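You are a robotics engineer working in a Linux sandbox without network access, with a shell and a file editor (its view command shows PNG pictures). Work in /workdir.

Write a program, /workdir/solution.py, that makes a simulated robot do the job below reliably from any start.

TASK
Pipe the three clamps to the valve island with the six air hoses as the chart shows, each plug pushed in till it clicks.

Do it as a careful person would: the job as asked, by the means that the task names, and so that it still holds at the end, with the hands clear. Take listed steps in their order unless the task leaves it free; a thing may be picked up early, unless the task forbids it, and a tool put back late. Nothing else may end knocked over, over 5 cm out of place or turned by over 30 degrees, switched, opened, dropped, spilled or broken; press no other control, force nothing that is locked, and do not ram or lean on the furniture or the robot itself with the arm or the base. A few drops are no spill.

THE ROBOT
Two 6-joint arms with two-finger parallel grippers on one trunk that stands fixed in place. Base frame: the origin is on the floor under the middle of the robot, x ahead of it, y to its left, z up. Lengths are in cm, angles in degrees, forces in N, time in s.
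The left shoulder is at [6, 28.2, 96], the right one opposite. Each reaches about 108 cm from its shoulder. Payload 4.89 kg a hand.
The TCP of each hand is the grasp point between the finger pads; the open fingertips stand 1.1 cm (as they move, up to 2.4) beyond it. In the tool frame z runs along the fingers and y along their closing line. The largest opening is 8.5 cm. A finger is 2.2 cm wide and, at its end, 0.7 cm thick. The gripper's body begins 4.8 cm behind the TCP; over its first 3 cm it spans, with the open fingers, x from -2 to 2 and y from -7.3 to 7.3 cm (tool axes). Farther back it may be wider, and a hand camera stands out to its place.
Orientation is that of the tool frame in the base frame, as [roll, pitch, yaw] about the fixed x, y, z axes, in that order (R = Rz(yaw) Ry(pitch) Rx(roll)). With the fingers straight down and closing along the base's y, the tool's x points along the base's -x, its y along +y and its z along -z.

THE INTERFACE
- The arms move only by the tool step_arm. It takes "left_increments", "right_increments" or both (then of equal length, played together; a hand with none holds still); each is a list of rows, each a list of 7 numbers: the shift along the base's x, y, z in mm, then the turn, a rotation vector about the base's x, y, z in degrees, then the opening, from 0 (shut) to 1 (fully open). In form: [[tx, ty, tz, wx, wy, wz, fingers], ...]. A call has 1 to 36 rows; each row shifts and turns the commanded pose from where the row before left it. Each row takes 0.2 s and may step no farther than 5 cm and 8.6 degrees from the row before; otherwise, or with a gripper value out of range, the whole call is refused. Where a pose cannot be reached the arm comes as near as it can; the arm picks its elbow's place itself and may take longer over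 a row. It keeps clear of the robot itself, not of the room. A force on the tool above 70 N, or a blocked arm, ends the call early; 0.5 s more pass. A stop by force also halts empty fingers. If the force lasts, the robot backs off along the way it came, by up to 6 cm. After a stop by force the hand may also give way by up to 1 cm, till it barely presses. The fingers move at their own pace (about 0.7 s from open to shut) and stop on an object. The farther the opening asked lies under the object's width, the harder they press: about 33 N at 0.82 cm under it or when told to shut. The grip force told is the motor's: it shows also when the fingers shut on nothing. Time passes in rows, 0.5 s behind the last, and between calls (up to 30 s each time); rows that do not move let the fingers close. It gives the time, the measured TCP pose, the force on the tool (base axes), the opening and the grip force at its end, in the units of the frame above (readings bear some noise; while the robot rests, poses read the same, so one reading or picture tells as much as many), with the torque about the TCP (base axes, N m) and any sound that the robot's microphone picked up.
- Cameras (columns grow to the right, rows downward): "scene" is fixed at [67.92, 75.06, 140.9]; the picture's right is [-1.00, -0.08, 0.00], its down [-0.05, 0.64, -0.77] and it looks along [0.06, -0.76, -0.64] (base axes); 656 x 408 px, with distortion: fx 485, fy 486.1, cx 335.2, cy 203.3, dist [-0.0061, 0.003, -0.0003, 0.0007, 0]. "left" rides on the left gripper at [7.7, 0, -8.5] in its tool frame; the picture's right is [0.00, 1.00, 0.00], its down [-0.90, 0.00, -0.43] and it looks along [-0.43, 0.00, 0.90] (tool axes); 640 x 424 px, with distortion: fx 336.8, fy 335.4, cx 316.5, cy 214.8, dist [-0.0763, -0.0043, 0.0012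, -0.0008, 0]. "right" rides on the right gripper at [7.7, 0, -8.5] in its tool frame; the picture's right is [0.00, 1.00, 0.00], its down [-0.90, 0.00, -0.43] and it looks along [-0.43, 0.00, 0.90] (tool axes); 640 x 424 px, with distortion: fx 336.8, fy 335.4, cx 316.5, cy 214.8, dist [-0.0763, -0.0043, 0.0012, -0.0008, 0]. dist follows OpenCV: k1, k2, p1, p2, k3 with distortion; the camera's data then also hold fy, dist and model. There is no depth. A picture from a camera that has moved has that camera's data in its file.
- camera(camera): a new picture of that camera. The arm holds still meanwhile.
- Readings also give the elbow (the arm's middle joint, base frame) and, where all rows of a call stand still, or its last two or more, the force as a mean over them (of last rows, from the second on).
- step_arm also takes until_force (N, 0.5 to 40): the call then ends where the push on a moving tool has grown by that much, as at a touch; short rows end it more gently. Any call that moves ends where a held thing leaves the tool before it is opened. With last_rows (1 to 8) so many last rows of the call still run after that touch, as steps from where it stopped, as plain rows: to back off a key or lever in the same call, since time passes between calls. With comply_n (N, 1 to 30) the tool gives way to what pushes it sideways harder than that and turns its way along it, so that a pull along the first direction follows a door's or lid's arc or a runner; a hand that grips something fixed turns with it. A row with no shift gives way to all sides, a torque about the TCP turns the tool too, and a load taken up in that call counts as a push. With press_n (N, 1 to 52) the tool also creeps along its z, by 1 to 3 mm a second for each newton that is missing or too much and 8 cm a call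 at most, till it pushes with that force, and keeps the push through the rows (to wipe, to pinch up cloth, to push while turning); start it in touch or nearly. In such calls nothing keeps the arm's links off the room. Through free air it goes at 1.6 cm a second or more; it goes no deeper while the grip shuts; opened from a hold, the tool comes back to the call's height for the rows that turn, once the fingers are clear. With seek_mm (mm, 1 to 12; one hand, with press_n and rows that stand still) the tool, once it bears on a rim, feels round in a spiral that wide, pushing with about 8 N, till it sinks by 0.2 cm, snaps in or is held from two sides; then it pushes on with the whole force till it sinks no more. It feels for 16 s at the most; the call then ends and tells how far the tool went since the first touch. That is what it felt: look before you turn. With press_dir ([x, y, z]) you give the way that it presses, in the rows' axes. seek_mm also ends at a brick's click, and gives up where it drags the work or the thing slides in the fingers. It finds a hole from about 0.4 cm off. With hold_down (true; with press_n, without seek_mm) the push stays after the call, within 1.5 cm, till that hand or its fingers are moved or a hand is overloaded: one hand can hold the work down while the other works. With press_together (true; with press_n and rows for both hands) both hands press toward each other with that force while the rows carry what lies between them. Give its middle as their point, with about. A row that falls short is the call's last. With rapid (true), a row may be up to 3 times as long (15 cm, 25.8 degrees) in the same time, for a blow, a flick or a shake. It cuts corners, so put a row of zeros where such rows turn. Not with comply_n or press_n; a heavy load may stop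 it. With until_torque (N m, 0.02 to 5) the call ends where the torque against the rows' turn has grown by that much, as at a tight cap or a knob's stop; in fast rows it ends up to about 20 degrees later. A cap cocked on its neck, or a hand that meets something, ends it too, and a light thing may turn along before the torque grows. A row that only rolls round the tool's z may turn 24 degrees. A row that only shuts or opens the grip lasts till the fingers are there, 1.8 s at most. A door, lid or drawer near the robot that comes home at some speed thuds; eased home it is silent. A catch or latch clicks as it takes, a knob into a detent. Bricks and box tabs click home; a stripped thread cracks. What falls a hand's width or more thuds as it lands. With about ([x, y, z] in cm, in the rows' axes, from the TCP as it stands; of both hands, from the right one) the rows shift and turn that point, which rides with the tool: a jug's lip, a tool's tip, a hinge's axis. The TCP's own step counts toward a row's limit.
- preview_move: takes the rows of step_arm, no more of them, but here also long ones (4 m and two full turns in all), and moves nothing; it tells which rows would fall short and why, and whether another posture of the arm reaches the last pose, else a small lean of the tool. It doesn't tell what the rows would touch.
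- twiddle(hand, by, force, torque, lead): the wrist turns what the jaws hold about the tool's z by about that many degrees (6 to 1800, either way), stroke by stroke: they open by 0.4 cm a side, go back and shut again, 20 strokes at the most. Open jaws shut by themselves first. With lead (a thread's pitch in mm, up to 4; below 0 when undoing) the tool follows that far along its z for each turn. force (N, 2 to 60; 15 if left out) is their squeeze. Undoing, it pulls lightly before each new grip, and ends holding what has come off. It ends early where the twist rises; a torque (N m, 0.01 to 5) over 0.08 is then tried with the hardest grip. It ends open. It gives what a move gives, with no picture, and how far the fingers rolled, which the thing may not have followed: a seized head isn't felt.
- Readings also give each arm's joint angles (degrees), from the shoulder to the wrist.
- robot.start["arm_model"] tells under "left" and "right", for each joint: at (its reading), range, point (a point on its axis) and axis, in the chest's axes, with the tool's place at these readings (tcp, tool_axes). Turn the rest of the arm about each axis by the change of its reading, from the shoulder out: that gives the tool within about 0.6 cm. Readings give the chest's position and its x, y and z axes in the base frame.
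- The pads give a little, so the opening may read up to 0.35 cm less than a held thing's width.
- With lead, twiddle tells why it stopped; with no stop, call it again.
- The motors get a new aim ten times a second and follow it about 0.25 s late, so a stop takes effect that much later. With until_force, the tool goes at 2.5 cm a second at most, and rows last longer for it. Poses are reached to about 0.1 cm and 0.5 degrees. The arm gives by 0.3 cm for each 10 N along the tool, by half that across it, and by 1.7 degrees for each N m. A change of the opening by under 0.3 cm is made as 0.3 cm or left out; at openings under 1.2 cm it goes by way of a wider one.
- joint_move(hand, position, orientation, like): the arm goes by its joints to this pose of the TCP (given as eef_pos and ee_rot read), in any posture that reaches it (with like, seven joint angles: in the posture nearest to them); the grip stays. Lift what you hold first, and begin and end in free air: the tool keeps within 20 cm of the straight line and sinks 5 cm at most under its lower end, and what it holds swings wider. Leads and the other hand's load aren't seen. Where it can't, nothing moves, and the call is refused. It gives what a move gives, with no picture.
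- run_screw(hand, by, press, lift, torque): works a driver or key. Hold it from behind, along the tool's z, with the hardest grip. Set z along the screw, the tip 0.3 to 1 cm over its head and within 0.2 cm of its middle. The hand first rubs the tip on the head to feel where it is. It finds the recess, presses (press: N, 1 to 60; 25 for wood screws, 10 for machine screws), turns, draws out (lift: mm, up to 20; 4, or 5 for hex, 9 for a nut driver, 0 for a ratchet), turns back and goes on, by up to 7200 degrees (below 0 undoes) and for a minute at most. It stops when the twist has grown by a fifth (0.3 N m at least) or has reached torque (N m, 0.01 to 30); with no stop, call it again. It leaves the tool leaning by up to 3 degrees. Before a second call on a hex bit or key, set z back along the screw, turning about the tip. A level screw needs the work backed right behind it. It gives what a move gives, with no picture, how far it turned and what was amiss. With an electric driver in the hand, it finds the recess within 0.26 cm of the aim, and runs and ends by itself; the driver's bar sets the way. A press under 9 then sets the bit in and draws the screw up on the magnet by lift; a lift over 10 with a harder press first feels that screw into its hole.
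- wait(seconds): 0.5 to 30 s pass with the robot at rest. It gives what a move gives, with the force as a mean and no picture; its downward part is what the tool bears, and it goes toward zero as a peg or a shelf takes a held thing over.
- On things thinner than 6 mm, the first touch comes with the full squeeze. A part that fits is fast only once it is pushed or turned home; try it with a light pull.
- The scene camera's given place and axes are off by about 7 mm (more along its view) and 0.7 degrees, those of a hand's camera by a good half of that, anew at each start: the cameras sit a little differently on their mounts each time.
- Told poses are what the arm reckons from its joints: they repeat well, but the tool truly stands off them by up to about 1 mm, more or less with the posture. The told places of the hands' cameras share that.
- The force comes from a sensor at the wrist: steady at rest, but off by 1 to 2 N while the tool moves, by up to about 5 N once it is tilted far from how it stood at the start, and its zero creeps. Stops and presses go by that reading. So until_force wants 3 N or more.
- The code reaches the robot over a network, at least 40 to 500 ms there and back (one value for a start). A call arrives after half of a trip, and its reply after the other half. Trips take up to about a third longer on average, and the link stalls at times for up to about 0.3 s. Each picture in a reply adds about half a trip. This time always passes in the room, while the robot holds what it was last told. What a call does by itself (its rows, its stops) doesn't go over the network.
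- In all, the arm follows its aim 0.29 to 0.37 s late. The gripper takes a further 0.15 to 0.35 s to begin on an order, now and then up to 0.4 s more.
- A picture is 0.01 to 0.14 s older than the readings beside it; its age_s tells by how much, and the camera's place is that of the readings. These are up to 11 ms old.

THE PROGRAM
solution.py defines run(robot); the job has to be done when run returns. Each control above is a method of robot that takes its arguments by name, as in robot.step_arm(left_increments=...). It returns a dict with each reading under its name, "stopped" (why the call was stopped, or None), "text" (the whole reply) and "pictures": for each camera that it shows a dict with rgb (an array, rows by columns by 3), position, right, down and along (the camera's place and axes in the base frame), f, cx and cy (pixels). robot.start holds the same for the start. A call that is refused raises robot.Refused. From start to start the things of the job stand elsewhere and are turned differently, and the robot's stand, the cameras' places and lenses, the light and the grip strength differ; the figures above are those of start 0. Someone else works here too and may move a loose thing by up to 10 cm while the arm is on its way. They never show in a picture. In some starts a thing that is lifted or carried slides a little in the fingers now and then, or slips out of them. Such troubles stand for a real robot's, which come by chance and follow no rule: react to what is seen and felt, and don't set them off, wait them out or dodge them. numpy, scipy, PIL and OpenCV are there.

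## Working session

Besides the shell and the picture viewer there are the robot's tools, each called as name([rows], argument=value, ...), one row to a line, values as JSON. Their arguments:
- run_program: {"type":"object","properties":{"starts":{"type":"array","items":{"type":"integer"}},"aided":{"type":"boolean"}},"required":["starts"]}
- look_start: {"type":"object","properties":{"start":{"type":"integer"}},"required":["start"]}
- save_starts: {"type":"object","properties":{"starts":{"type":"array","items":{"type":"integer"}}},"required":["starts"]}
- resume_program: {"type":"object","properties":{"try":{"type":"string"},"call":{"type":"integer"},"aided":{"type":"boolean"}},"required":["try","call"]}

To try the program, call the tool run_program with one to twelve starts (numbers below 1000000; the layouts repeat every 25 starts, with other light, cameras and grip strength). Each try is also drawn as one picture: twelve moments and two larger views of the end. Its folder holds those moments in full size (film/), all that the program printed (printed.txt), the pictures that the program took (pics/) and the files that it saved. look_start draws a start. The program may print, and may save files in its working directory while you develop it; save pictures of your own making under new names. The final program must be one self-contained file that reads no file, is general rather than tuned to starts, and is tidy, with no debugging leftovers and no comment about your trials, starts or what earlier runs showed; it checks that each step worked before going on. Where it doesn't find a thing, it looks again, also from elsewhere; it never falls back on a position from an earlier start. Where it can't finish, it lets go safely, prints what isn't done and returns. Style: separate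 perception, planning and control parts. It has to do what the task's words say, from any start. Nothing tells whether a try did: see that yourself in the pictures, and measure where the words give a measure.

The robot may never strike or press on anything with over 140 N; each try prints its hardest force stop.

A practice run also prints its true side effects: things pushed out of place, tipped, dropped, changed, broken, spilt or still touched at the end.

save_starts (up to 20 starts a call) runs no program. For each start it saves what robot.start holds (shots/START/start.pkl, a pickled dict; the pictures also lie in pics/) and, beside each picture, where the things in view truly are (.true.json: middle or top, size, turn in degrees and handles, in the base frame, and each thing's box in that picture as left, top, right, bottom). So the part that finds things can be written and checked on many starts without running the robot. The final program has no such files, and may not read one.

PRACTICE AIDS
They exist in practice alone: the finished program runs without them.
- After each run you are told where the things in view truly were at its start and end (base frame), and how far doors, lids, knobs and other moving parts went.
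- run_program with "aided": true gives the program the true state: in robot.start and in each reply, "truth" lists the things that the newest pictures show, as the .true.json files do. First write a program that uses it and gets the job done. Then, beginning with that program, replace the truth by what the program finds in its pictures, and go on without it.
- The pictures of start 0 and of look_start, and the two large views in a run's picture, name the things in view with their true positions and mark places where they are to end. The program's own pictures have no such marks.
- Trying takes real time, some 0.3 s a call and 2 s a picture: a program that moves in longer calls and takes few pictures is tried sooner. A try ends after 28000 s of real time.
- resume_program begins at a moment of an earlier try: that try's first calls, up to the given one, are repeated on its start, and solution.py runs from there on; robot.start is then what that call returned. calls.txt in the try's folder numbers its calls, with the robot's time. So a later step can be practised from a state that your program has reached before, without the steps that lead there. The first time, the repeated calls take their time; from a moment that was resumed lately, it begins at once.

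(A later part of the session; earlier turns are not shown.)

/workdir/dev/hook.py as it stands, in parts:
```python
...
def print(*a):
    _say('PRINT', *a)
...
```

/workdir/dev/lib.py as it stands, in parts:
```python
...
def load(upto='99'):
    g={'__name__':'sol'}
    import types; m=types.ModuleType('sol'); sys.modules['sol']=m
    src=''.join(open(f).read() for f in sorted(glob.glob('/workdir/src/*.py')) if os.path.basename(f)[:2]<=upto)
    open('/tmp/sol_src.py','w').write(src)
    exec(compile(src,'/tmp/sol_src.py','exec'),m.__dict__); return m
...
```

```bash
cd /workdir && cat src/70_planning.py; cat dev/hook.py dev/extra.py dev/build.sh dev/brief.py dev/pics.py
```

```text
# ======================================================================================
# Planning
# ======================================================================================

class Kinematics:
    """One arm's joints, to tell which poses it reaches."""

    def __init__(self, model, readings):
        chest, frame = np.array(readings["chest position"]), np.array(readings["chest axes"]).T
        real = np.linalg.norm(model["axis"], axis=1) > 0.5
        self.points = np.array(model["point"])[real] @ frame.T + chest
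        self.axes = unit(np.array(model["axis"])[real]) @ frame.T
        self.home, self.limits = np.array(model["at"])[real], np.array(model["range"])[real]
        self.tool = Pose(frame @ model["tcp"] + chest, frame @ np.array(model["tool_axes"]).T)

    def forward(self, angles):
        """The tool's pose at these joint angles, and how it moves for a degree of each."""
        rotation, shift, points, axes = np.eye(3), np.zeros(3), [], []
        for point, axis, step in zip(self.points, self.axes, turn(self.axes * (angles - self.home)[:, None])):
            points.append(rotation @ point + shift)
            axes.append(rotation @ axis)
            rotation = rotation @ step
            shift = points[-1] - rotation @ point
        pose = Pose(rotation @ self.tool.position + shift, rotation @ self.tool.axes)
        return pose, np.hstack([np.radians(np.cross(axes, pose.position - points)), axes]).T

    def slack(self, target):
        """How many degrees the joints keep from their limits at a pose; 0 if it is out of reach."""
        angles = self.home
        for _ in range(40):
            pose, slope = self.forward(angles)
            error = np.append(target.position - pose.position, turn_between(pose.axes, target.axes))
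            if abs(error).max() < 0.05:
                return np.minimum(angles - self.limits[:, 0], self.limits[:, 1] - angles).min()
            step = np.linalg.solve(slope.T @ slope + 1e-4 * np.eye(len(angles)), slope.T @ error)
            angles = np.clip(angles + step / max(1, abs(step).max() / 25), *self.limits.T)
        return 0.0


def camera_pose(target, distance, heading, tilt):
    """The tool's pose that shows a point from nearly above, in the part of the picture that the fingers leave free."""
    axes = tool_axes(heading, tilt)
    sight = axes @ np.array([-np.sin(np.radians(15)), 0.0, np.cos(np.radians(15))])
    return Pose(target - distance * sight - axes @ CAMERA_PLACE, axes)


def parked_pose(scene, hand):
    return Pose(np.array([52.0, 42 * SIDE[hand], scene.row.origin[2] + 30]), tool_axes(0, 0))


# ---- which plug goes where -----------------------------------------------------------

@dataclass
class Job:
    plug: Plug
    port: Port
    hose: Hose


def left_end_first(scene, hose):
    """A hose's plugs, the one first that must go to the left port if the hose is not to make a loop."""
    first, second = hose.plugs
    course = scene.courses.get((first, second))
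    if course is not None:
        to_left = wrap(np.diff(heading_of(np.diff(course, axis=0)))).sum() > 0
    else:
        to_left = (first.centre - second.centre) @ scene.row.across > 0
    return (first, second) if to_left else (second, first)


def cover(scene, place, port):
    """How much the hose that will hang from a port hinders the grip on a plug at a place (depth, lateral)."""
    lane, far_lane = (scene.row.local(end.position)[1] for end in (port, scene.partner[port]))
    lane += (far_lane - lane) / 2 * ramp(-place[0], 4, 19) ** 1.7
    return np.exp(-((place[1] - lane) / 3) ** 2) * np.interp(-place[0], (6, 9, 14, 19, 22), (1.5, 1, 0.5, 0.3, 0))


def opening_moves(scene, hose, link, links):
    """For each end of a hose going in first: the job, its own cost, and what each fitted link adds to that."""
    plugs = left_end_first(scene, hose)
    moves = []
    for first, outward in ((0, 1), (1, -1)):
        place, mate = (scene.row.local(plugs[k].centre) for k in (first, 1 - first))
        lane, far_lane = (scene.row.local(link[k].position)[1] for k in (first, 1 - first))
        dragged = (0.6 * mate[0] + 0.4 * (mate[0] - place[0] - BODY_LENGTH / 2), lane + np.clip(mate[1] - lane, -22, 22))
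        cost = (((lane - place[1]) ** 2 + (far_lane - dragged[1]) ** 2) / 35 ** 2 + abs(dragged[1] - mate[1]) / 10
                + 4 * ramp(outward * (place[1] - lane), -1, 4) + 1.3 * cover(scene, dragged, link[first]))
        covers = {other: sum(cover(scene, place, port) + 1.3 * cover(scene, dragged, port) for port in other)
                  for other in links}
        moves.append((Job(plugs[first], link[first], hose), cost, covers))
    return moves


def plan_jobs(scene):
    """The plugs that can be pushed in next, with their ports, the most promising first.

    Hoses that have one end in come first. The others are ordered and shared out among the links
    so that as few loose plugs as possible come to lie under fitted hoses.
    """
    free = scene.free_ports()
    hoses = [hose for colour in COLOURS for hose in scene.hoses(colour)]
    begun = [Job(plug, scene.partner[mate.port], hose) for hose in hoses
             for plug, mate in (hose.plugs, hose.plugs[::-1]) if plug.port is None and mate.port]
    links = [(port, scene.partner[port]) for k, port in enumerate(scene.ports) if scene.partner[port] in scene.ports[k:]]
    open_links = frozenset(link for link in links if all(port in free for port in link))
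    fresh = frozenset(hose for hose in hoses if not any(plug.port for plug in hose.plugs))
    moves = {(hose, link): opening_moves(scene, hose, link, links)
             for hose in hoses for link in links if hose in fresh and hose.plugs[0].colour == link[0].colour}

    @cache
    def choices(hoses_left, links_left):
        ranked = []
        for (hose, link), ends in moves.items():
            if hose in hoses_left and link in links_left:
                later = choices(hoses_left - {hose}, links_left - {link})
                ranked += [(cost + sum(covers[other] for other in links if other not in links_left)
                            + (later[0][0] if later else 0), job) for job, cost, covers in ends]
        return sorted(ranked, key=lambda entry: entry[0])

    return begun + [job for _, job in choices(fresh, open_links)]


# ---- grasps --------------------------------------------------------------------------

TILTS = {15.0: 0.0, 0.0: 0.1, 25.0: 0.2}  # with the cost of each
LEAST_SLACK = 14.0
DEEP_GAP, SHALLOW_GAP = 0.2, 0.5


@dataclass
class Grasp:
    """Where the fingers close, and on how wide a thing. A grasp on a hose comes with the shift to drag it by."""
    hand: str
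    tilt: float
    pose: Pose
    opening: float
    width: float
    cost: float = 0.0
    shift: np.ndarray = None


def grip_pose(scene, point, heading, tilt, gap):
    """The pose that puts the middle of the pads at `point`, with the fingertips `gap` above the bench."""
    axes = tool_axes(heading, tilt)
    height = scene.bench + gap + FINGER_REACH * -axes[2, 2] + FINGER_WIDTH / 2 * abs(axes[2, 0])
    return Pose(point - axes[:, 2] * (height - point[2]) / -axes[2, 2], axes)


def plug_pose(scene, plug, tilt, gap=DEEP_GAP, back=0.35):
    """The pose that grips a plug by its body and leaves its front end free."""
    rise = plug.centre[2] - BODY_RADIUS - scene.bench
    return grip_pose(scene, plug.centre - back * plug.axis, plug.heading, tilt, max(gap, DEEP_GAP + rise))


def hand_is_clear(scene, pose, opening):
    """Whether fingers, knuckles and camera keep off the blocks and the seated plugs at a pose."""
    half = opening / 2
    boxes = [(0.0, 1.2, half + 0.8, FINGER_REACH), (0.0, 1.2, half + 1.3, 0.3), (0.0, 2.0, half + 2.8, -2.0),
             (0.0, 3.5, 6.8, -4.8), (CAMERA_PLACE[0], 2.5, 3.0, CAMERA_PLACE[2] + 1.5)]
    points = [(middle + a * x, b * y, z) for middle, x, y, z in boxes for a in (-1, 0, 1) for b in (-1, -0.5, 0.5, 1)]
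    points = pose.position + np.array(points) @ pose.axes.T
    return (points[:, 2] > scene.top(points)).all()


def hindrance(scene, views, grasp, plug, centre, axis):
    """The areas between and under the open fingers that other things take: on the bench, and above it."""
    pose, outer = grasp.pose, grasp.opening / 2 + FINGER_THICKNESS
    along = np.linspace(-1, 1, 13) * (FINGER_WIDTH / 2 + 0.1)
    across = np.linspace(-1, 1, 41) * (outer + 0.1)
    heights = np.array([HOSE_RADIUS, *np.arange(1.4, 4.3, 0.35)])
    section = pose.position + along[:, None, None] * pose.axes[:, 0] + across[:, None] * pose.axes[:, 1]
    drops = (scene.bench + heights[:, None, None] - section[..., 2]) / pose.axes[2, 2]
    points = section + drops[..., None] * pose.axes[:, 2]
    taken = occupancy(views, points) * ~in_line_with(views, points, centre, axis, grasp.width / 2 + 0.25)
    for other in scene.loose():
        if other is not plug or grasp.width < BODY_RADIUS:
            reach = np.clip((points[0] - other.tail) @ other.axis, 0, np.linalg.norm(other.tip - other.tail))
            taken[1] += np.linalg.norm(other.tail + reach[..., None] * other.axis - points[0], axis=-1) < 0.65
    cell = (along[1] - along[0]) * (across[1] - across[0]) * np.where(abs(across) < outer - 0.25, 1.0, 0.3)
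    return (taken[0] * cell).sum(), (taken[1:].max(axis=0) * cell).sum()


def failed_before(failures, pose):
    return sum(np.linalg.norm((pose.position - failure)[:2]) < 1.5 for failure in failures)


def plan_grip(scene, views, plug, hand, tilts, failures):
    """The least hindered way to take a plug by its body, or None. A shallow grip passes over hoses on the bench."""
    grasps = []
    for tilt, (opening, offset), back in itertools.product(tilts, ((2.7, 0), (2.2, 0), (2.7, 0.3), (2.7, -0.3)), (0.35, 0.8)):
        for gap in (DEEP_GAP, SHALLOW_GAP) if tilt == 0 else (DEEP_GAP,):
            pose = plug_pose(scene, plug, tilt, gap, back).moved(offset * direction(plug.heading + 90))
            if hand_is_clear(scene, pose, opening):
                grasp = Grasp(hand, tilt, pose, opening, 2 * BODY_RADIUS)
                low, high = hindrance(scene, views, grasp, plug, plug.centre, plug.axis)
                grasp.cost = (TILTS[tilt] + 2 * high + (3 * low if gap == DEEP_GAP else 0.15 + 0.1 * low)
                              + 0.1 * (2.7 - opening + abs(offset) + back - 0.35) + failed_before(failures, pose))
                grasps.append(grasp)
    return min(grasps, key=lambda grasp: grasp.cost, default=None)


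def in_tool(plug, tool):
    return Plug(plug.colour, (plug.centre - tool.position) @ tool.axes, plug.axis @ tool.axes)


def in_base(held, tool):
    return Plug(held.colour, tool.position + tool.axes @ held.centre, tool.axes @ held.axis)


def placing_pose(held, target, tilt):
    """The tool's pose that brings a held plug to the pose of `target`."""
    axes = tool_axes(target.heading, tilt)
    axes = Rotation.align_vectors([target.axis], [axes @ held.axis])[0].as_matrix() @ axes
    return Pose(target.centre - axes @ held.centre, axes)


def reach_of(arms, hand, poses):
    """The least slack of an arm at these poses and above them; 0 where it would have to cross far over."""
    if min(SIDE[hand] * pose.position[1] for pose in poses) < -22:
        return 0.0
    return min(arms[hand].slack(pose.moved(rise * UP)) for pose in poses for rise in (0, 8))


def choose_hand(scene, arms, plug, port):
    """The hand that best reaches both a plug and its port, and the tilts at which it does: none if it doesn't."""
    options = []
    for hand in HANDS:
        slacks = {}
        for tilt in TILTS:
            pose = plug_pose(scene, plug, tilt)
            slacks[tilt] = reach_of(arms, hand, (pose, placing_pose(in_tool(plug, pose), seated_plug(port), tilt)))
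        options.append((sum(min(slack, 60) for slack in slacks.values()) + 0.01 * SIDE[hand] * plug.centre[1], hand,
                        [tilt for tilt, slack in slacks.items() if slack >= LEAST_SLACK]))
    return max(options)[1:]


# ---- bringing a plug into the open ---------------------------------------------------

def hose_grasps(scene, views, plug, course, failures):
    """Grasps along a plug's hose, each with its point on the hose and the length of hose before it."""
    for index in range(3, min(len(course) - 3, 56), 2):
        heading = heading_of(course[index - 3] - course[index + 3])
        heading = scene.row.heading + (heading - scene.row.heading + 90) % 180 - 90
        point, sureness = centre_on_hose(views, plug.colour, course[index], heading)
        grasp = Grasp("", 0.0, grip_pose(scene, point, heading, 0.0, 0.1), 1.5, 2 * HOSE_RADIUS)
        if sureness > 0.6 and scene.row.local(point)[0] > -BENCH_DEPTH and hand_is_clear(scene, grasp.pose, grasp.opening):
            low, high = hindrance(scene, views, grasp, plug, point, direction(heading))
            grasp.cost = 2 * (low + high + 1 - sureness) + 0.006 * index + failed_before(failures, grasp.pose)
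            yield grasp, point, index * TRACE_STEP


def dragged_plugs(plug, point, length, shifts):
    """Where a plug comes to lie, and which way it points, when its hose is dragged at `point` by each shift."""
    chords = (plug.centre - point - shifts) * (1, 1, 0)
    leash = (np.linalg.norm(plug.centre - point) + length + BODY_LENGTH / 2 + FERRULE_LENGTH) / 2
    trailed = -unit(chords) * np.maximum(np.linalg.norm(chords, axis=1, keepdims=True) - leash, 0)
    stiffness = np.exp(-length / 12)
    moves = stiffness * shifts + (1 - stiffness) * trailed
    swing = (1 - stiffness) * ramp(np.linalg.norm(trailed, axis=1, keepdims=True), 0, 8)
    return plug.centre + moves, unit((1 - swing) * plug.axis + swing * unit(chords))


def plan_haul(scene, arms, views, job, failures):
    """The best way to drag a plug by its hose to where it can be gripped, or None."""
    plug = job.plug
    mate = next(other for other in job.hose.plugs if other is not plug)
    stub = plug.tail - np.arange(12)[:, None] * TRACE_STEP * plug.axis - (BODY_RADIUS - HOSE_RADIUS) * UP
    course = scene.courses.get((plug, mate), stub)
    crowding = Crowding(scene, np.array([plug.tip, *course[:-12 if mate.port and course is not stub else None]]))
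    shifts = np.array([distance * direction(scene.row.heading + 180 + angle)
                       for distance in (4, 6, 8, 11, 14) for angle in range(-90, 91, 15)])
    options = []
    for grasp, point, length in hose_grasps(scene, views, plug, course, failures):
        centres, axes = dragged_plugs(plug, point, length, shifts)
        way = point + np.linspace(0.2, 1, 8)[:, None, None] * shifts
        costs = (grasp.cost + crowding.at(centres) + 0.4 * crowding.at(way).max(axis=0)
                 + ramp(abs(wrap(heading_of(axes) - scene.row.heading)), 50, 130)
                 + ramp(-np.linalg.norm(centres - plug.centre, axis=1), -4, 0) + 0.015 * np.linalg.norm(shifts, axis=1))
        if mate.port:
            costs[np.linalg.norm(point + shifts - mate.tail, axis=1) > HOSE_LENGTH - length - 2] = np.inf
        options += [(cost, grasp, shift, Plug(plug.colour, centre, axis))
                    for cost, shift, centre, axis in zip(costs, shifts, centres, axes) if cost < 8]
    best = None
    for cost, grasp, shift, moved in sorted(options, key=lambda option: option[0])[:150]:
        if best and cost >= best.cost:
            break
        poses = [grasp.pose.moved(share * shift) for share in (0, 0.5, 1)]
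        slack, hand = max((reach_of(arms, hand, poses[::2]), hand) for hand in HANDS)
        if slack >= LEAST_SLACK and all(hand_is_clear(scene, pose, grasp.opening) for pose in poses):
            if not choose_hand(scene, arms, moved, job.port)[1]:
                cost += 1 + 0.03 * abs((moved.centre - job.port.position) @ scene.row.across)
            if best is None or cost < best.cost:
                best = Grasp(hand, grasp.tilt, grasp.pose, grasp.opening, grasp.width, cost, shift)
    return best


def plan_put_down(scene, arms, grasp, held, port):
    """The pose that lays a held plug on an open part of the bench before its port, with slack in its hose."""
    lane = scene.row.local(port.position)[1]
    depth, lateral = (grid.ravel() for grid in np.meshgrid(np.arange(-22.0, -7.0), lane + np.arange(-14.0, 15.0)))
    spots = scene.row.point(depth, lateral, scene.bench + BODY_RADIUS)
    stretch = np.linalg.norm(spots - scene.partner[port].position, axis=1)
    costs = Crowding(scene).at(spots) + 0.01 * (abs(lateral - lane) - depth) + ramp(stretch, 24, 34)
    poses = (placing_pose(held, Plug(held.colour, spots[k], scene.row.axis), grasp.tilt) for k in np.argsort(costs))
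    return next((pose for pose in poses if reach_of(arms, grasp.hand, [pose]) >= LEAST_SLACK), grasp.pose)




# ================= development hook (never part of the final file) =================
import pickle as _pickle, time as _time, traceback as _tb, builtins as _bi
_LOG = []; _TXT = []
np.set_printoptions(suppress=True, precision=2, linewidth=220)
def _say(*a):
    _TXT.append(' '.join(str(x) for x in a))
    if _LIVE: _bi.print(_TXT[-1])
_LIVE = False
def print(*a):
    _say('PRINT', *a)
def _P(p):
    return None if p is None else '%s(%.2f %.2f %.2f h%.0f p%.1f s%.2f)' % (p.colour[0], *p.centre, p.heading, np.degrees(np.arcsin(p.axis[2])), p.score)
class _Robot:
    def __init__(s, robot):
        s._r = robot; s.start = robot.start; s.Refused = robot.Refused
    def __getattr__(s, name):
        def call(**k):
            t = _time.time(); r = getattr(s._r, name)(**k)
            slim = dict(r); slim['pictures'] = {c: {a: b for a, b in p.items() if a != 'rgb'} for c, p in (r.get('pictures') or {}).items()}
            _LOG.append((name, k, slim)); n = len(_LOG)
            if name == 'camera': _say('  #%d cam %s' % (n, k['camera']))
            else:
                hs = [h for h in HANDS if h + '_increments' in k]; opt = {a: b for a, b in k.items() if 'incr' not in a and a != 'press_dir'}
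                h = hs[0] if len(hs) == 1 else None
                info = '' if h is None else '%s %s F%s o%.2f/%.0f' % (np.array(r[h + '_eef_pos']), np.array(r[h + '_ee_rot']), r[h + '_force'], r[h + '_opening'], r[h + '_finger_force'])
                went = [l for l in r['text'].split('\n') if 'since the first touch' in l]
                _say('  #%d t%.0f(%.0f) %s n%d %s %s %s %s %s' % (n, r['time'], _time.time() - t, ''.join(x[0] for x in hs), len(k[hs[0] + '_increments']) if hs else 0, opt or '', info, r.get('heard') or '', (r['stopped'] or '')[:110].replace('the force on the tool changed by as much as was asked; the commanded pose now lies', 'force'), went[0][-24:] if went else ''))
            return r
        return call
def _wrap(owner, name, before=None, after=None):
    f = owner[name] if isinstance(owner, dict) else getattr(owner, name)
    def g(*a, **k):
        if before: before(*a, **k)
        r = f(*a, **k)
        if after: after(r, *a, **k)
        return r
    if isinstance(owner, dict): owner[name] = g
    else: setattr(owner, name, g)
_G = globals()
exec(_EXTRA)
_run = run
def run(robot):
    t = _time.time(); c = _time.process_time()
    try: _run(_Robot(robot))
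    except Exception: _say('CRASH', _tb.format_exc())
    finally:
        _say('real %.0f cpu %.0f calls %d' % (_time.time() - t, _time.process_time() - c, len(_LOG)))
        if not _LIVE:
            st = dict(robot.start); st['pictures'] = {}
            _pickle.dump((st, _LOG), open('log.pkl', 'wb')); open('log.txt', 'w').write('\n'.join(_TXT) + '\n')
            _bi.print(' | '.join(l[:70] for l in _TXT if l.startswith(('PRINT', 'CRASH', 'real')))[-400:])
_wrap(Fitter, 'find_ports', after=lambda r, s: _say('ports', r[0].position, r[-1].position, s.arms.mounts))
def _pp(r, v, lv, row, P):
    got = r and [P.index(r[q]) for q in P]
    _say('chart', 'ok' if got == [4, 5, 8, 9, 0, 1, 10, 11, 2, 3, 6, 7] else got)
_wrap(_G, 'read_piping', after=_pp)
_wrap(Fitter, 'measure_bench', after=lambda r, s: _say('bench %.2f' % s.scene.bench))
def _sv(r, s):
    sc = s.scene
    _say('SURVEY', ' '.join('%d%s(%.0f,%.0f,h%.0f,%.2f)' % (sc.plugs.index(p), p.colour[0], *sc.row.local(p.centre), p.heading, p.score) for p in sc.loose()),
         '||', ' '.join('%d-%d v%.0f m%.0f' % (*map(sc.plugs.index, h.plugs), sc.votes.get(frozenset(h.plugs), 0), min(h.margin, 99)) for c in COLOURS for h in sc.hoses(c)))
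_wrap(Fitter, 'survey', after=_sv)
_SNAP = {}
def _adv(s):
    sc = s.scene; v, sc.views = sc.views, []
    _SNAP[len(_LOG)] = _pickle.dumps(([(p.colour, p.position, p.axis) for p in sc.ports], s.arms.mounts, sc.bench,
        [(p.colour, p.centre, p.axis, p.score, p.port and sc.ports.index(p.port), p.clicked) for p in sc.plugs]))
    sc.views = v
    if not _LIVE: _pickle.dump(_SNAP, open('snap.pkl', 'wb'))
_wrap(Fitter, 'advance', before=_adv)
_wrap(Fitter, 'tackle', before=lambda s, j: _say('JOB', s.scene.plugs.index(j.plug), '%s(%.1f,%.1f,h%.0f)' % (j.plug.colour[0], *s.scene.row.local(j.plug.centre), j.plug.heading), s.scene.ports.index(j.port), j.port.position))
_wrap(Fitter, 'inspect', after=lambda r, s, h, p: _say('  inspect', _P(p)))
_wrap(_G, 'find_raised_plug', after=lambda r, v, p: r is p or _say('NOTE raised %.1f' % (r.centre[2] - p.centre[2])))
_wrap(_G, 'plan_grip', after=lambda r, *a: _say('NOTE', 'nogrip' if r is None else 'c%.2f' % r.cost))
_wrap(_G, 'plan_haul', after=lambda r, sc, a, v, j, f: _say('NOTE', 'nohaul' if r is None else 'haul%.2f' % r.cost))
_wrap(Fitter, 'haul', before=lambda s, g: _say('NOTE HAUL@(%.0f,%.0f)by(%.0f,%.0f)' % (*s.scene.row.local(g.pose.position), *g.shift[:2])))
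_wrap(Fitter, 'take', before=lambda s, g, **k: (_say('  take', g.pose.position), _say('NOTE %s%d o%.1f z%.2f' % (g.hand[0], g.tilt, g.opening, g.pose.position[2] - s.scene.bench))))
_wrap(Fitter, 'press_home', before=lambda s, p: _say('JOB', s.scene.plugs.index(p), 'PRESS', s.scene.ports.index(p.port)))
_wrap(Fitter, 'put_down', before=lambda s, h, p, held, pose: _say('NOTE PUTDOWN(%.0f,%.0f)' % s.scene.row.local(pose.position)))
_wrap(Fitter, 'holds_fast', after=lambda r, *a: _say('NOTE fast=%s' % r))
_wrap(_G, 'find_held_plug', after=lambda r, v, e, t: _say('NOTE held', None if r is None else 'p%.0f s%.2f %.2f,%.2f,%.2f' % (np.degrees(np.arcsin(r.axis[2])), r.score, *(r.centre - e.centre))))
_wrap(_G, 'sight_port', after=lambda r, v, p: _say('  ring', r - p.position))
_wrap(_G, 'find_seat_gap', after=lambda r, v, p: _say('NOTE', 'g-' if r is None else 'g%.2f' % r))
_wrap(Scene, 'check_seats', before=lambda s, v: _say('JOB seats'))
#!/bin/bash
# build.sh [final]
cd /workdir
cat src/*.py > solution.py
if [ "$1" != final ]; then
  python3 - <<'PY'
import os
e=open('/workdir/dev/extra.py').read()
if os.path.exists('/workdir/dev/extra2.py'): e+=open('/workdir/dev/extra2.py').read()
open('/workdir/solution.py','a').write('\n_EXTRA = '+repr(e)+open('/workdir/dev/hook.py').read())
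PY
fi
python3 -c "import ast;ast.parse(open('/workdir/solution.py').read())" && wc -l solution.py
# brief.py [-a] GLOB.. : one line per job; without -a, clean jobs are only counted
import sys,glob,re
ALL='-a' in sys.argv
for d in sorted(sum((glob.glob('/workdir/runs/%s'%a) for a in sys.argv[1:] if a!='-a'),[])):
    out=[]; cur=''; clean=0; head=''; n=''
    def flush():
        global cur,clean
        if cur:
            if not ALL and re.fullmatch(r'\S+ \d+ \S+ \d+ c0.[0-2]\d \S+ \S+ z2.[5-8]\d held p-?\d s\S+ -?0.[0-2]\d,-?0.[0-2]\d,-?0.[0-2]\d SNAP',cur) and 'z2.8' not in cur: clean+=1; out.append('.'+cur.split()[3])
            else: out.append('\n'+cur[:300]+' ')
        cur=''
    for l in open(d+'/log.txt'):
        l=l.rstrip(); w=l.split()
        if not w: continue
        if w[0].startswith('#'):
            n=w[0]
            if 'seek_mm' in l and 'snap' not in l:
                m=re.search(r'(\[[^[]*\])[^[]*$',l); cur+=' seek%s NOSNAP'%(m.group(1).replace(' ','') if m else '')
            if "'until_force': 6" in l and 'stopped' in l: cur+=' GUARD'
            for k in('snap','pop','thud'):
                if k in l.replace('stopped',''): cur+=' '+k.upper()
        elif w[0]=='JOB': flush(); cur=n+' '+' '.join(w[1:4])
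        elif w[0]=='PRINT': cur+=' !! '+' '.join(w[1:]).replace('Looking again: ','').replace('All six hoses are fitted as the chart shows.','DONE')[:90]
        elif w[0]=='NOTE': cur+=' '+' '.join(w[1:])
        elif w[0] in('real','bench','chart'): head+=' '+l
        elif w[0]=='CRASH': head+=' CRASH '+open(d+'/log.txt').read().split('CRASH')[1][-500:]
    flush(); print('=====',d[14:],head); print(''.join(out).strip('\n'))
# pics.py RUN n1,n2,... [crop] : pictures by call number (the first camera call at or after each)
import sys,glob,pickle,os,cv2,numpy as np
def files(d):
    st,L=pickle.load(open(d+'/log.pkl','rb'))
    fs=[f for f in sorted(glob.glob(d+'/pics/*.png'),key=lambda f:int(os.path.basename(f).split('_')[0])) if not os.path.basename(f).startswith('000_')]
    calls=[i+1 for i,(n,k,r) in enumerate(L) if n=='camera']
    return dict(zip(calls[::-1],fs[::-1]))
if __name__=='__main__':
    d=glob.glob('/workdir/runs/%s'%sys.argv[1])[0]; F=files(d); ims=[]
    mode=sys.argv[3] if len(sys.argv)>3 else ''
    for n in map(int,sys.argv[2].split(',')):
        n=min(c for c in F if c>=n); im=cv2.imread(F[n])
        if 'scene' not in F[n]: im=im[::-1,::-1]
        im=cv2.resize(im,(640,424))
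        if mode=='o': im=im[90:,60:580].copy()
        if mode=='h': im=cv2.resize(im[40:240,220:420],None,fx=2,fy=2,interpolation=cv2.INTER_CUBIC)
        cv2.putText(im,str(n),(5,im.shape[0]-8),0,0.6,(0,255,0),2); ims.append(im)
    n=min(len(ims),3 if len(ims)!=4 else 2) if mode!='h' else min(len(ims),4)
    while len(ims)%n: ims.append(ims[0]*0)
    cv2.imwrite('/workdir/v/a.png',np.vstack([np.hstack(ims[i:i+n]) for i in range(0,len(ims),n)]))
```

```bash
cd /workdir && python3 dev/brief.py -a '010_*' | cut -c1-260; python3 - <<'E'
import pickle
for S in (0,3,5):
    st,L=pickle.load(open('runs/010_start%d/log.pkl'%S,'rb'))
    for i,(n,k,r) in enumerate(L):
        if 'seek_mm' in k:
            h='left' if 'left_increments' in k else 'right'
            p=L[i-1][2]
            if i<160 and S==0: print(S,i+1,h,p[h+'_eef_pos'],p[h+'_ee_rot'],p[h+'_force'],'->',r[h+'_eef_pos'],r[h+'_ee_rot'],r[h+'_force'],r[h+'_wrist_torque'],r.get('heard'),round(r['time']-p['time'],1),r[h+'_finger_force'])
E
```

```text
===== 010_start0  chart None chart ok bench 73.90 real 2376 cpu 34 calls 512
#31 8 r(-6.3,12.7,h-17) 5 c0.00 l15 o2.7 z2.75 held p0 s1.00 0.12,0.14,0.00 SNAP 
#46 11 r(-4.5,17.0,h22) 1 c0.00 l15 o2.7 z2.75 held p0 s0.88 0.04,0.12,-0.00 SNAP 
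#61 5 b(-10.6,-8.7,h-3) 8 c0.00 r15 o2.7 z2.75 held p0 s0.92 -0.02,0.10,-0.01 SNAP 
#76 1 b(-7.1,-1.8,h29) 2 c0.00 l15 o2.7 z2.75 held p1 s0.88 -0.04,0.19,-0.01 seek[0.88,-0.02,0.14] NOSNAP fast=True 
#92 seats g0.55 g-0.07 g-0.08 g-0.10 
#92 1 PRESS 2 l15 o2.6 z6.00 seek[0.49,0.06,0.21] NOSNAP fast=True 
#103 2 b(-14.8,-27.1,h14) 6 c2.83 haul1.59 HAUL@(-21,-29)by(-4,4) r0 o1.5 z2.45 
#115 2 b(-18.9,-22.4,h18) 6 c0.21 r15 o2.7 z2.75 held p-0 s0.83 0.16,0.10,0.00 SNAP 
#130 4 b(-14.2,-27.2,h-71) 10 c0.00 r15 o2.7 z2.75 held p-2 s0.96 0.16,0.07,-0.02 seek[0.54,-0.03,0.08] NOSNAP fast=True 
#146 seats g0.48 g-0.10 g0.60 g-0.06 g-0.13 g-0.17 
#146 1 PRESS 2 l15 o2.6 z6.00 seek[0.69,-0.05,0.13] NOSNAP fast=True 
#157 seats g0.41 g-0.08 g0.60 g-0.09 g-0.10 g-0.15 
#157 1 PRESS 2 l15 o2.6 z6.00 seek[0.61,-0.02,0.17] NOSNAP fast=True 
#168 seats g0.49 g-0.06 g0.62 g-0.07 g-0.08 g-0.11 
#168 1 PRESS 2 l15 o2.6 z6.00 seek[0.67,-0.12,0.1] NOSNAP fast=True 
#179 seats g0.50 g-0.05 g0.62 g-0.05 g-0.06 g-0.09 
#179 1 PRESS 2 l15 o2.6 z6.00 seek[0.57,-0.14,0.14] NOSNAP fast=True 
#190 seats g0.47 g-0.06 g0.62 g-0.08 g-0.09 g-0.10 
#190 1 PRESS 2 l15 o2.6 z6.00 seek[0.66,-0.05,0.13] NOSNAP fast=True 
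#201 seats g0.46 g-0.06 g0.62 g-0.07 g-0.08 g-0.10 
#201 1 PRESS 2 l15 o2.6 z6.00 seek[0.6,-0.1,0.15] NOSNAP fast=True 
#212 seats g0.38 g-0.07 g0.62 g-0.03 g-0.08 g-0.09 
#212 1 PRESS 2 l15 o2.6 z6.00 seek[0.19,-0.2,0.0] NOSNAP fast=True 
#223 seats g0.47 g-0.09 g0.58 g-0.05 g-0.10 g-0.10 
#223 1 PRESS 2 l15 o2.6 z6.00 seek[0.62,-0.08,0.12] NOSNAP fast=True 
#234 seats g0.45 g-0.05 g0.61 g-0.07 g-0.07 g-0.09 
#234 1 PRESS 2 l15 o2.6 z6.00 seek[0.53,-0.17,0.16] NOSNAP fast=True 
#245 seats g0.49 g-0.07 g0.62 g-0.07 g-0.09 g-0.13 
#245 1 PRESS 2 l15 o2.6 z6.00 SNAP 
#255 seats g-0.04 g-0.07 g0.61 g-0.04 g-0.09 g-0.08 
#255 4 PRESS 10 r15 o2.6 z5.99 seek[0.58,-0.1,0.28] NOSNAP fast=True 
#266 7 r(-13.9,-21.5,h-14) 11 c0.00 r15 o2.7 z2.75 held p-0 s0.83 -0.10,0.08,-0.02 SNAP 
#281 10 r(-8.7,-15.5,h37) 7 c0.00 r15 o2.7 z2.75 held p-0 s0.92 -0.06,0.04,-0.01 SNAP 
#296 9 r(-10.7,1.8,h-23) 9 c0.00 r15 o2.7 z2.75 held p-0 s0.92 -0.01,0.08,-0.01 SNAP 
#311 6 r(-2.7,6.7,h-1) 3 nogrip haul0.73 HAUL@(-7,6)by(-3,2) l0 o1.5 z2.45 
#323 6 r(-1.6,14.6,h58) 3 nogrip haul0.63 HAUL@(-7,7)by(-3,-5) l0 o1.5 z2.45 
#335 6 r(-2.3,8.8,h18) 3 c0.20 l15 o2.2 z2.75 held p-8 s0.83 0.19,0.20,0.00 seek[0.64,0.01,0.08] NOSNAP fast=True 
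#351 seats g-0.05 g-0.07 g0.49 g-0.07 g0.57 g-0.08 g-0.07 g-0.07 g-0.09 g-0.11 
#351 4 PRESS 10 r15 o2.6 z5.99 seek[0.52,-0.07,0.24] NOSNAP fast=True 
#362 seats g-0.03 g-0.06 g0.52 g-0.07 g0.57 g-0.08 g-0.08 g-0.09 g-0.09 g-0.10 
#362 4 PRESS 10 r15 o2.6 z5.99 seek[0.19,-0.04,0.17] NOSNAP fast=True 
#373 seats g-0.05 g-0.05 g0.51 g-0.04 g0.59 g-0.04 g-0.07 g-0.05 g-0.07 g-0.10 
#373 4 PRESS 10 r15 o2.6 z5.99 seek[0.21,-0.13,0.06] NOSNAP fast=True 
#384 seats g-0.06 g-0.06 g0.83 g-0.06 g0.59 g-0.07 g-0.07 g-0.08 g-0.08 g-0.11 
#384 4 PRESS 10 r15 o2.6 z5.99 SNAP 
#394 seats g-0.06 g-0.08 g-0.10 g-0.09 g0.55 g-0.10 g-0.09 g-0.10 g-0.10 g-0.12 
#394 6 PRESS 3 l15 o2.6 z6.00 seek[0.49,0.07,0.17] NOSNAP fast=True 
#405 0 b(-7.9,29.4,h-10) 4 c0.12 l15 o2.7 z2.75 held p1 s0.83 0.08,0.17,0.02 SNAP 
#420 3 b(-8.2,28.7,h51) 0 c0.00 l15 o2.7 z2.75 held p0 s0.79 0.02,0.18,-0.00 seek[0.94,0.02,0.16] NOSNAP fast=True 
#436 seats g-0.09 g-0.06 g-0.07 g0.50 g-0.08 g-0.08 g0.62 g-0.07 g-0.08 g-0.07 g-0.10 g-0.14 
#436 3 PRESS 0 l15 o2.6 z6.02 seek[0.52,-0.11,0.18] NOSNAP fast=True 
#447 seats g-0.07 g-0.04 g-0.05 g0.50 g-0.06 g-0.07 g0.62 g-0.07 g-0.07 g-0.05 g-0.08 g-0.12 
#447 3 PRESS 0 l15 o2.6 z6.02 seek[0.56,-0.03,0.2] NOSNAP fast=True 
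#458 seats g-0.07 g-0.04 g-0.06 g0.51 g-0.06 g-0.08 g0.61 g-0.06 g-0.07 g-0.06 g-0.09 g-0.09 
#458 3 PRESS 0 l15 o2.6 z6.02 seek[0.65,-0.09,0.15] NOSNAP fast=True 
#469 seats g-0.07 g-0.03 g-0.06 g0.48 g-0.07 g-0.06 g0.62 g-0.07 g-0.07 g-0.07 g-0.08 g-0.10 
#469 3 PRESS 0 l15 o2.6 z6.02 seek[0.18,-0.23,0.0] NOSNAP fast=True 
#480 seats g-0.06 g-0.03 g-0.05 g0.44 g-0.08 g-0.06 g0.63 g-0.07 g-0.06 g-0.05 g-0.07 g-0.09 
#480 3 PRESS 0 l15 o2.6 z6.02 SNAP 
#490 seats g-0.09 g-0.05 g-0.07 g-0.12 g-0.08 g-0.07 g0.59 g-0.07 g-0.08 g-0.08 g-0.09 g-0.11 
#490 6 PRESS 3 l15 o2.6 z6.00 seek[0.2,-0.17,-0.08] NOSNAP fast=True 
#501 seats g-0.07 g-0.02 g-0.05 g-0.11 g-0.08 g-0.06 g0.54 g-0.08 g-0.06 g-0.06 g-0.08 g-0.09 
#501 6 PRESS 3 l15 o2.6 z6.00 SNAP 
#511 seats g-0.07 g-0.02 g-0.06 g-0.12 g-0.06 g-0.07 g-0.08 g-0.07 g-0.07 g-0.07 g-0.09 g-0.11 !! DONE 
===== 010_start3  chart None chart ok bench 73.94 real 1484 cpu 29 calls 342
#31 10 r(-7.0,8.4,h13) 3 c0.00 l15 o2.7 z2.75 held p0 s0.88 -0.08,0.03,-0.00 SNAP 
#46 6 r(-4.5,3.0,h-18) 9 c0.00 r15 o2.7 z2.75 held p0 s0.92 0.03,0.13,0.01 seek[0.97,0.0,0.18] NOSNAP fast=True 
#62 seats g0.52 g-0.11 
#62 6 PRESS 9 r15 o2.6 z6.06 SNAP 
#72 9 r(-8.5,13.2,h-17) 5 c0.01 r15 o2.7 z2.75 held p1 s0.92 -0.00,0.15,0.01 SNAP 
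#87 11 r(-6.0,17.8,h31) 1 c0.00 l15 o2.7 z2.75 held p1 s0.83 -0.09,0.01,-0.00 seek[1.1,-0.01,0.16] NOSNAP fast=True 
#103 seats g-0.14 g-0.12 g-0.11 g0.62 
#103 11 PRESS 1 l15 o2.6 z6.05 SNAP 
#113 1 b(-5.1,-9.1,h0) 8 c0.00 r15 o2.7 z2.75 held p0 s0.88 -0.00,0.12,0.00 SNAP 
#128 0 b(-3.2,-3.6,h9) 2 c0.05 l15 o2.7 z2.75 held p1 s0.92 0.04,0.02,0.02 SNAP 
#143 4 b(-10.3,-25.8,h30) 6 c0.02 r15 o2.7 z2.75 held p0 s0.92 -0.07,0.13,-0.00 SNAP 
#158 2 b(-8.1,-26.4,h-53) 10 c0.01 r15 o2.7 z2.75 held p0 s0.92 0.11,0.10,0.00 seek[0.77,-0.02,0.08] NOSNAP fast=True 
#174 seats g-0.13 g-0.10 g0.53 g-0.12 g-0.14 g-0.14 g-0.12 g-0.14 
#174 2 PRESS 10 r15 o2.6 z6.07 SNAP 
#184 3 b(-8.1,28.9,h-20) 4 c0.07 l15 o2.7 z2.75 held p0 s0.96 -0.06,0.06,0.00 SNAP 
#199 5 b(-7.7,28.1,h50) 0 c0.00 l15 o2.7 z2.75 held p1 s0.83 -0.01,0.06,0.01 seek[0.94,0.06,0.14] NOSNAP fast=True 
#215 seats g-0.11 g-0.09 g-0.10 g-0.10 g-0.11 g0.55 g-0.10 g-0.12 g-0.11 g-0.10 
#215 5 PRESS 0 l15 o2.6 z6.06 seek[0.2,-0.04,0.11] NOSNAP fast=True 
#226 7 r(-8.5,-14.8,h-11) 7 c0.38 r25 o2.7 z2.79 held p1 s0.79 0.02,0.13,0.01 SNAP 
#241 8 r(-7.1,-20.7,h-37) 11 c2.01 haul0.60 HAUL@(-22,-10)by(-2,6) r0 o1.5 z2.45 
#253 8 r(-11.8,-17.8,h-56) 11 c3.16 haul0.41 HAUL@(-15,-13)by(-6,-6) r0 o1.5 z2.45 GUARD POP !! stopped in row 4 (right hand): the force on the tool passed its limit at 102 N (the readin 
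#266 seats g-0.14 g-0.08 g- g-0.11 g-0.04 g0.44 g-0.12 g-0.15 g-0.14 g-0.13 g-0.13 
#266 5 PRESS 0 l15 o2.6 z6.06 seek[0.56,0.1,0.11] NOSNAP fast=True 
#277 2 b(-1.7,-6.9,h1) 10 raised 0.6 nogrip haul0.72 HAUL@(-16,-9)by(-6,0) r0 o1.5 z2.45 
#289 2 b(-20.8,-19.7,h-85) 10 c0.00 r15 o2.7 z2.75 held p1 s0.88 0.16,0.13,0.02 SNAP 
#304 8 r(-14.9,-20.8,h-70) 11 c1.64 haul0.60 HAUL@(-20,-8)by(-3,-11) r0 o1.5 z2.45 
#316 8 r(-18.7,-28.8,h-90) 11 c0.00 r15 o2.7 z2.75 held p-0 s0.92 0.05,0.16,0.00 SNAP 
#331 seats g-0.15 g-0.09 g-0.11 g-0.12 g-0.05 g0.49 g-0.10 g-0.15 g-0.14 g-0.14 g-0.13 g-0.16 
#331 5 PRESS 0 l15 o2.6 z6.06 SNAP 
#341 seats g-0.13 g-0.05 g-0.09 g-0.10 g-0.04 g-0.12 g-0.10 g-0.14 g-0.13 g-0.12 g-0.11 g-0.13 !! DONE 
===== 010_start5  chart None chart ok bench 73.96 real 931 cpu 25 calls 239
#34 9 r(-4.6,0.3,h7) 9 c0.01 r15 o2.7 z2.75 held p-0 s0.96 -0.09,0.07,-0.01 SNAP 
#49 8 r(-5.5,4.0,h41) 3 c0.00 l15 o2.7 z2.75 held p0 s0.92 -0.05,0.10,-0.00 SNAP 
#64 10 r(-8.1,13.9,h12) 5 c0.00 l15 o2.7 z2.75 held p-0 s0.96 -0.02,0.14,-0.00 SNAP 
#79 11 r(-8.7,18.7,h42) 1 c0.00 l15 o2.7 z2.75 held p0 s1.00 -0.16,0.16,-0.01 SNAP 
#94 1 b(-5.8,-8.1,h3) 8 c0.00 r15 o2.7 z2.75 held p0 s1.00 -0.04,0.06,-0.01 SNAP 
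#109 5 b(-4.2,-2.5,h12) 2 c0.00 l15 o2.7 z2.75 held p0 s0.92 -0.11,0.11,-0.01 SNAP 
#124 4 b(-12.3,26.0,h-32) 4 c0.00 l15 o2.7 z2.75 held p0 s0.96 0.07,0.17,0.01 SNAP 
#139 0 b(-8.0,28.6,h51) 0 c0.00 l15 o2.7 z2.75 held p1 s0.96 -0.16,0.14,-0.01 seek[0.81,-0.01,0.17] NOSNAP fast=True 
#155 seats g0.43 g-0.04 g-0.11 g-0.18 g-0.12 g-0.07 g-0.10 g-0.18 
#155 0 PRESS 0 l15 o2.6 z6.05 seek[0.56,-0.06,0.25] NOSNAP fast=True 
#166 6 r(-7.6,-16.3,h-8) 7 c0.16 r15 o2.7 z2.75 held p-0 s0.96 0.04,0.08,-0.00 SNAP 
#181 7 r(-8.0,-21.0,h-42) 11 c0.00 r15 o2.7 z2.75 held p-0 s0.96 -0.01,0.08,-0.01 SNAP 
#196 3 b(-4.6,-30.7,h11) 6 c2.63 haul1.59 HAUL@(-11,-32)by(0,11) r0 o1.5 z2.45 
#208 3 b(-4.4,-20.1,h13) 6 c0.01 r15 o2.7 z2.75 held p0 s1.00 0.03,0.07,0.00 SNAP 
#223 2 b(-6.4,-18.7,h-33) 10 c0.00 r15 o2.7 z2.75 held p0 s0.83 -0.05,0.05,-0.01 SNAP 
#238 seats g0.22 g-0.08 g-0.09 g-0.09 g-0.10 g-0.14 g-0.11 g-0.08 g-0.12 g-0.07 g-0.10 g-0.15 !! DONE 
0 41 left [85.12, 4.01, 79.88] [179.9, 15.1, 179.8] [-1.9, 1.0, -0.9] -> [86.46, 3.97, 79.96] [179.3, 10.2, -179.9] [-1.9, 0.6, -0.5] [-0.13, -0.14, -0.05] snap 4.6 32.5
0 56 left [85.11, 23.42, 79.9] [-179.7, 14.7, 179.8] [-1.5, 1.2, -0.4] -> [86.57, 23.45, 79.97] [-179.6, 8.3, 179.4] [-2.2, 0.6, -0.3] [-0.08, -0.1, 0.02] snap 5.0 32.7
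0 71 right [85.03, -11.38, 79.83] [-179.7, 15.1, 179.5] [-0.6, 0.8, -1.6] -> [86.43, -11.41, 79.94] [-179.4, 9.2, 179.6] [-1.3, 0.7, 0.1] [-0.09, 0.03, 0.03] snap 4.9 33.6
0 86 left [85.0, 15.99, 79.92] [-179.9, 14.5, 179.7] [-0.8, 1.3, -0.4] -> [86.02, 15.98, 80.07] [179.0, 10.8, 179.3] [-3.5, 1.0, -0.6] [-0.1, -0.2, 0.02] None 4.0 32.7
0 97 left [85.74, 16.05, 79.93] [-179.7, 15.1, 180.0] [-0.8, 0.6, 0.3] -> [86.29, 16.08, 80.15] [-177.7, 5.9, 179.9] [-2.8, -0.1, 2.7] [-0.04, -0.11, 0.0] None 17.4 32.4
0 125 right [84.33, -0.05, 79.82] [179.8, 15.1, 179.8] [-0.4, 0.4, -0.8] -> [86.0, -0.03, 79.98] [-179.4, 6.2, -180.0] [-0.5, 0.5, -0.2] [-0.12, -0.05, 0.0] snap 5.4 32.8
0 140 right [84.82, -22.39, 79.82] [-179.8, 16.7, 179.5] [0.3, 0.6, -0.9] -> [85.59, -22.43, 79.97] [179.9, 14.2, 179.6] [-0.5, 0.3, -0.7] [-0.03, -0.02, 0.02] None 5.4 33.1
0 151 left [85.74, 16.03, 79.96] [179.6, 15.2, 179.7] [-3.4, -0.1, 0.3] -> [86.46, 15.97, 80.08] [-179.3, 6.0, -178.8] [-2.3, 0.1, 0.2] [-0.04, -0.12, -0.02] None 12.9 32.9
```

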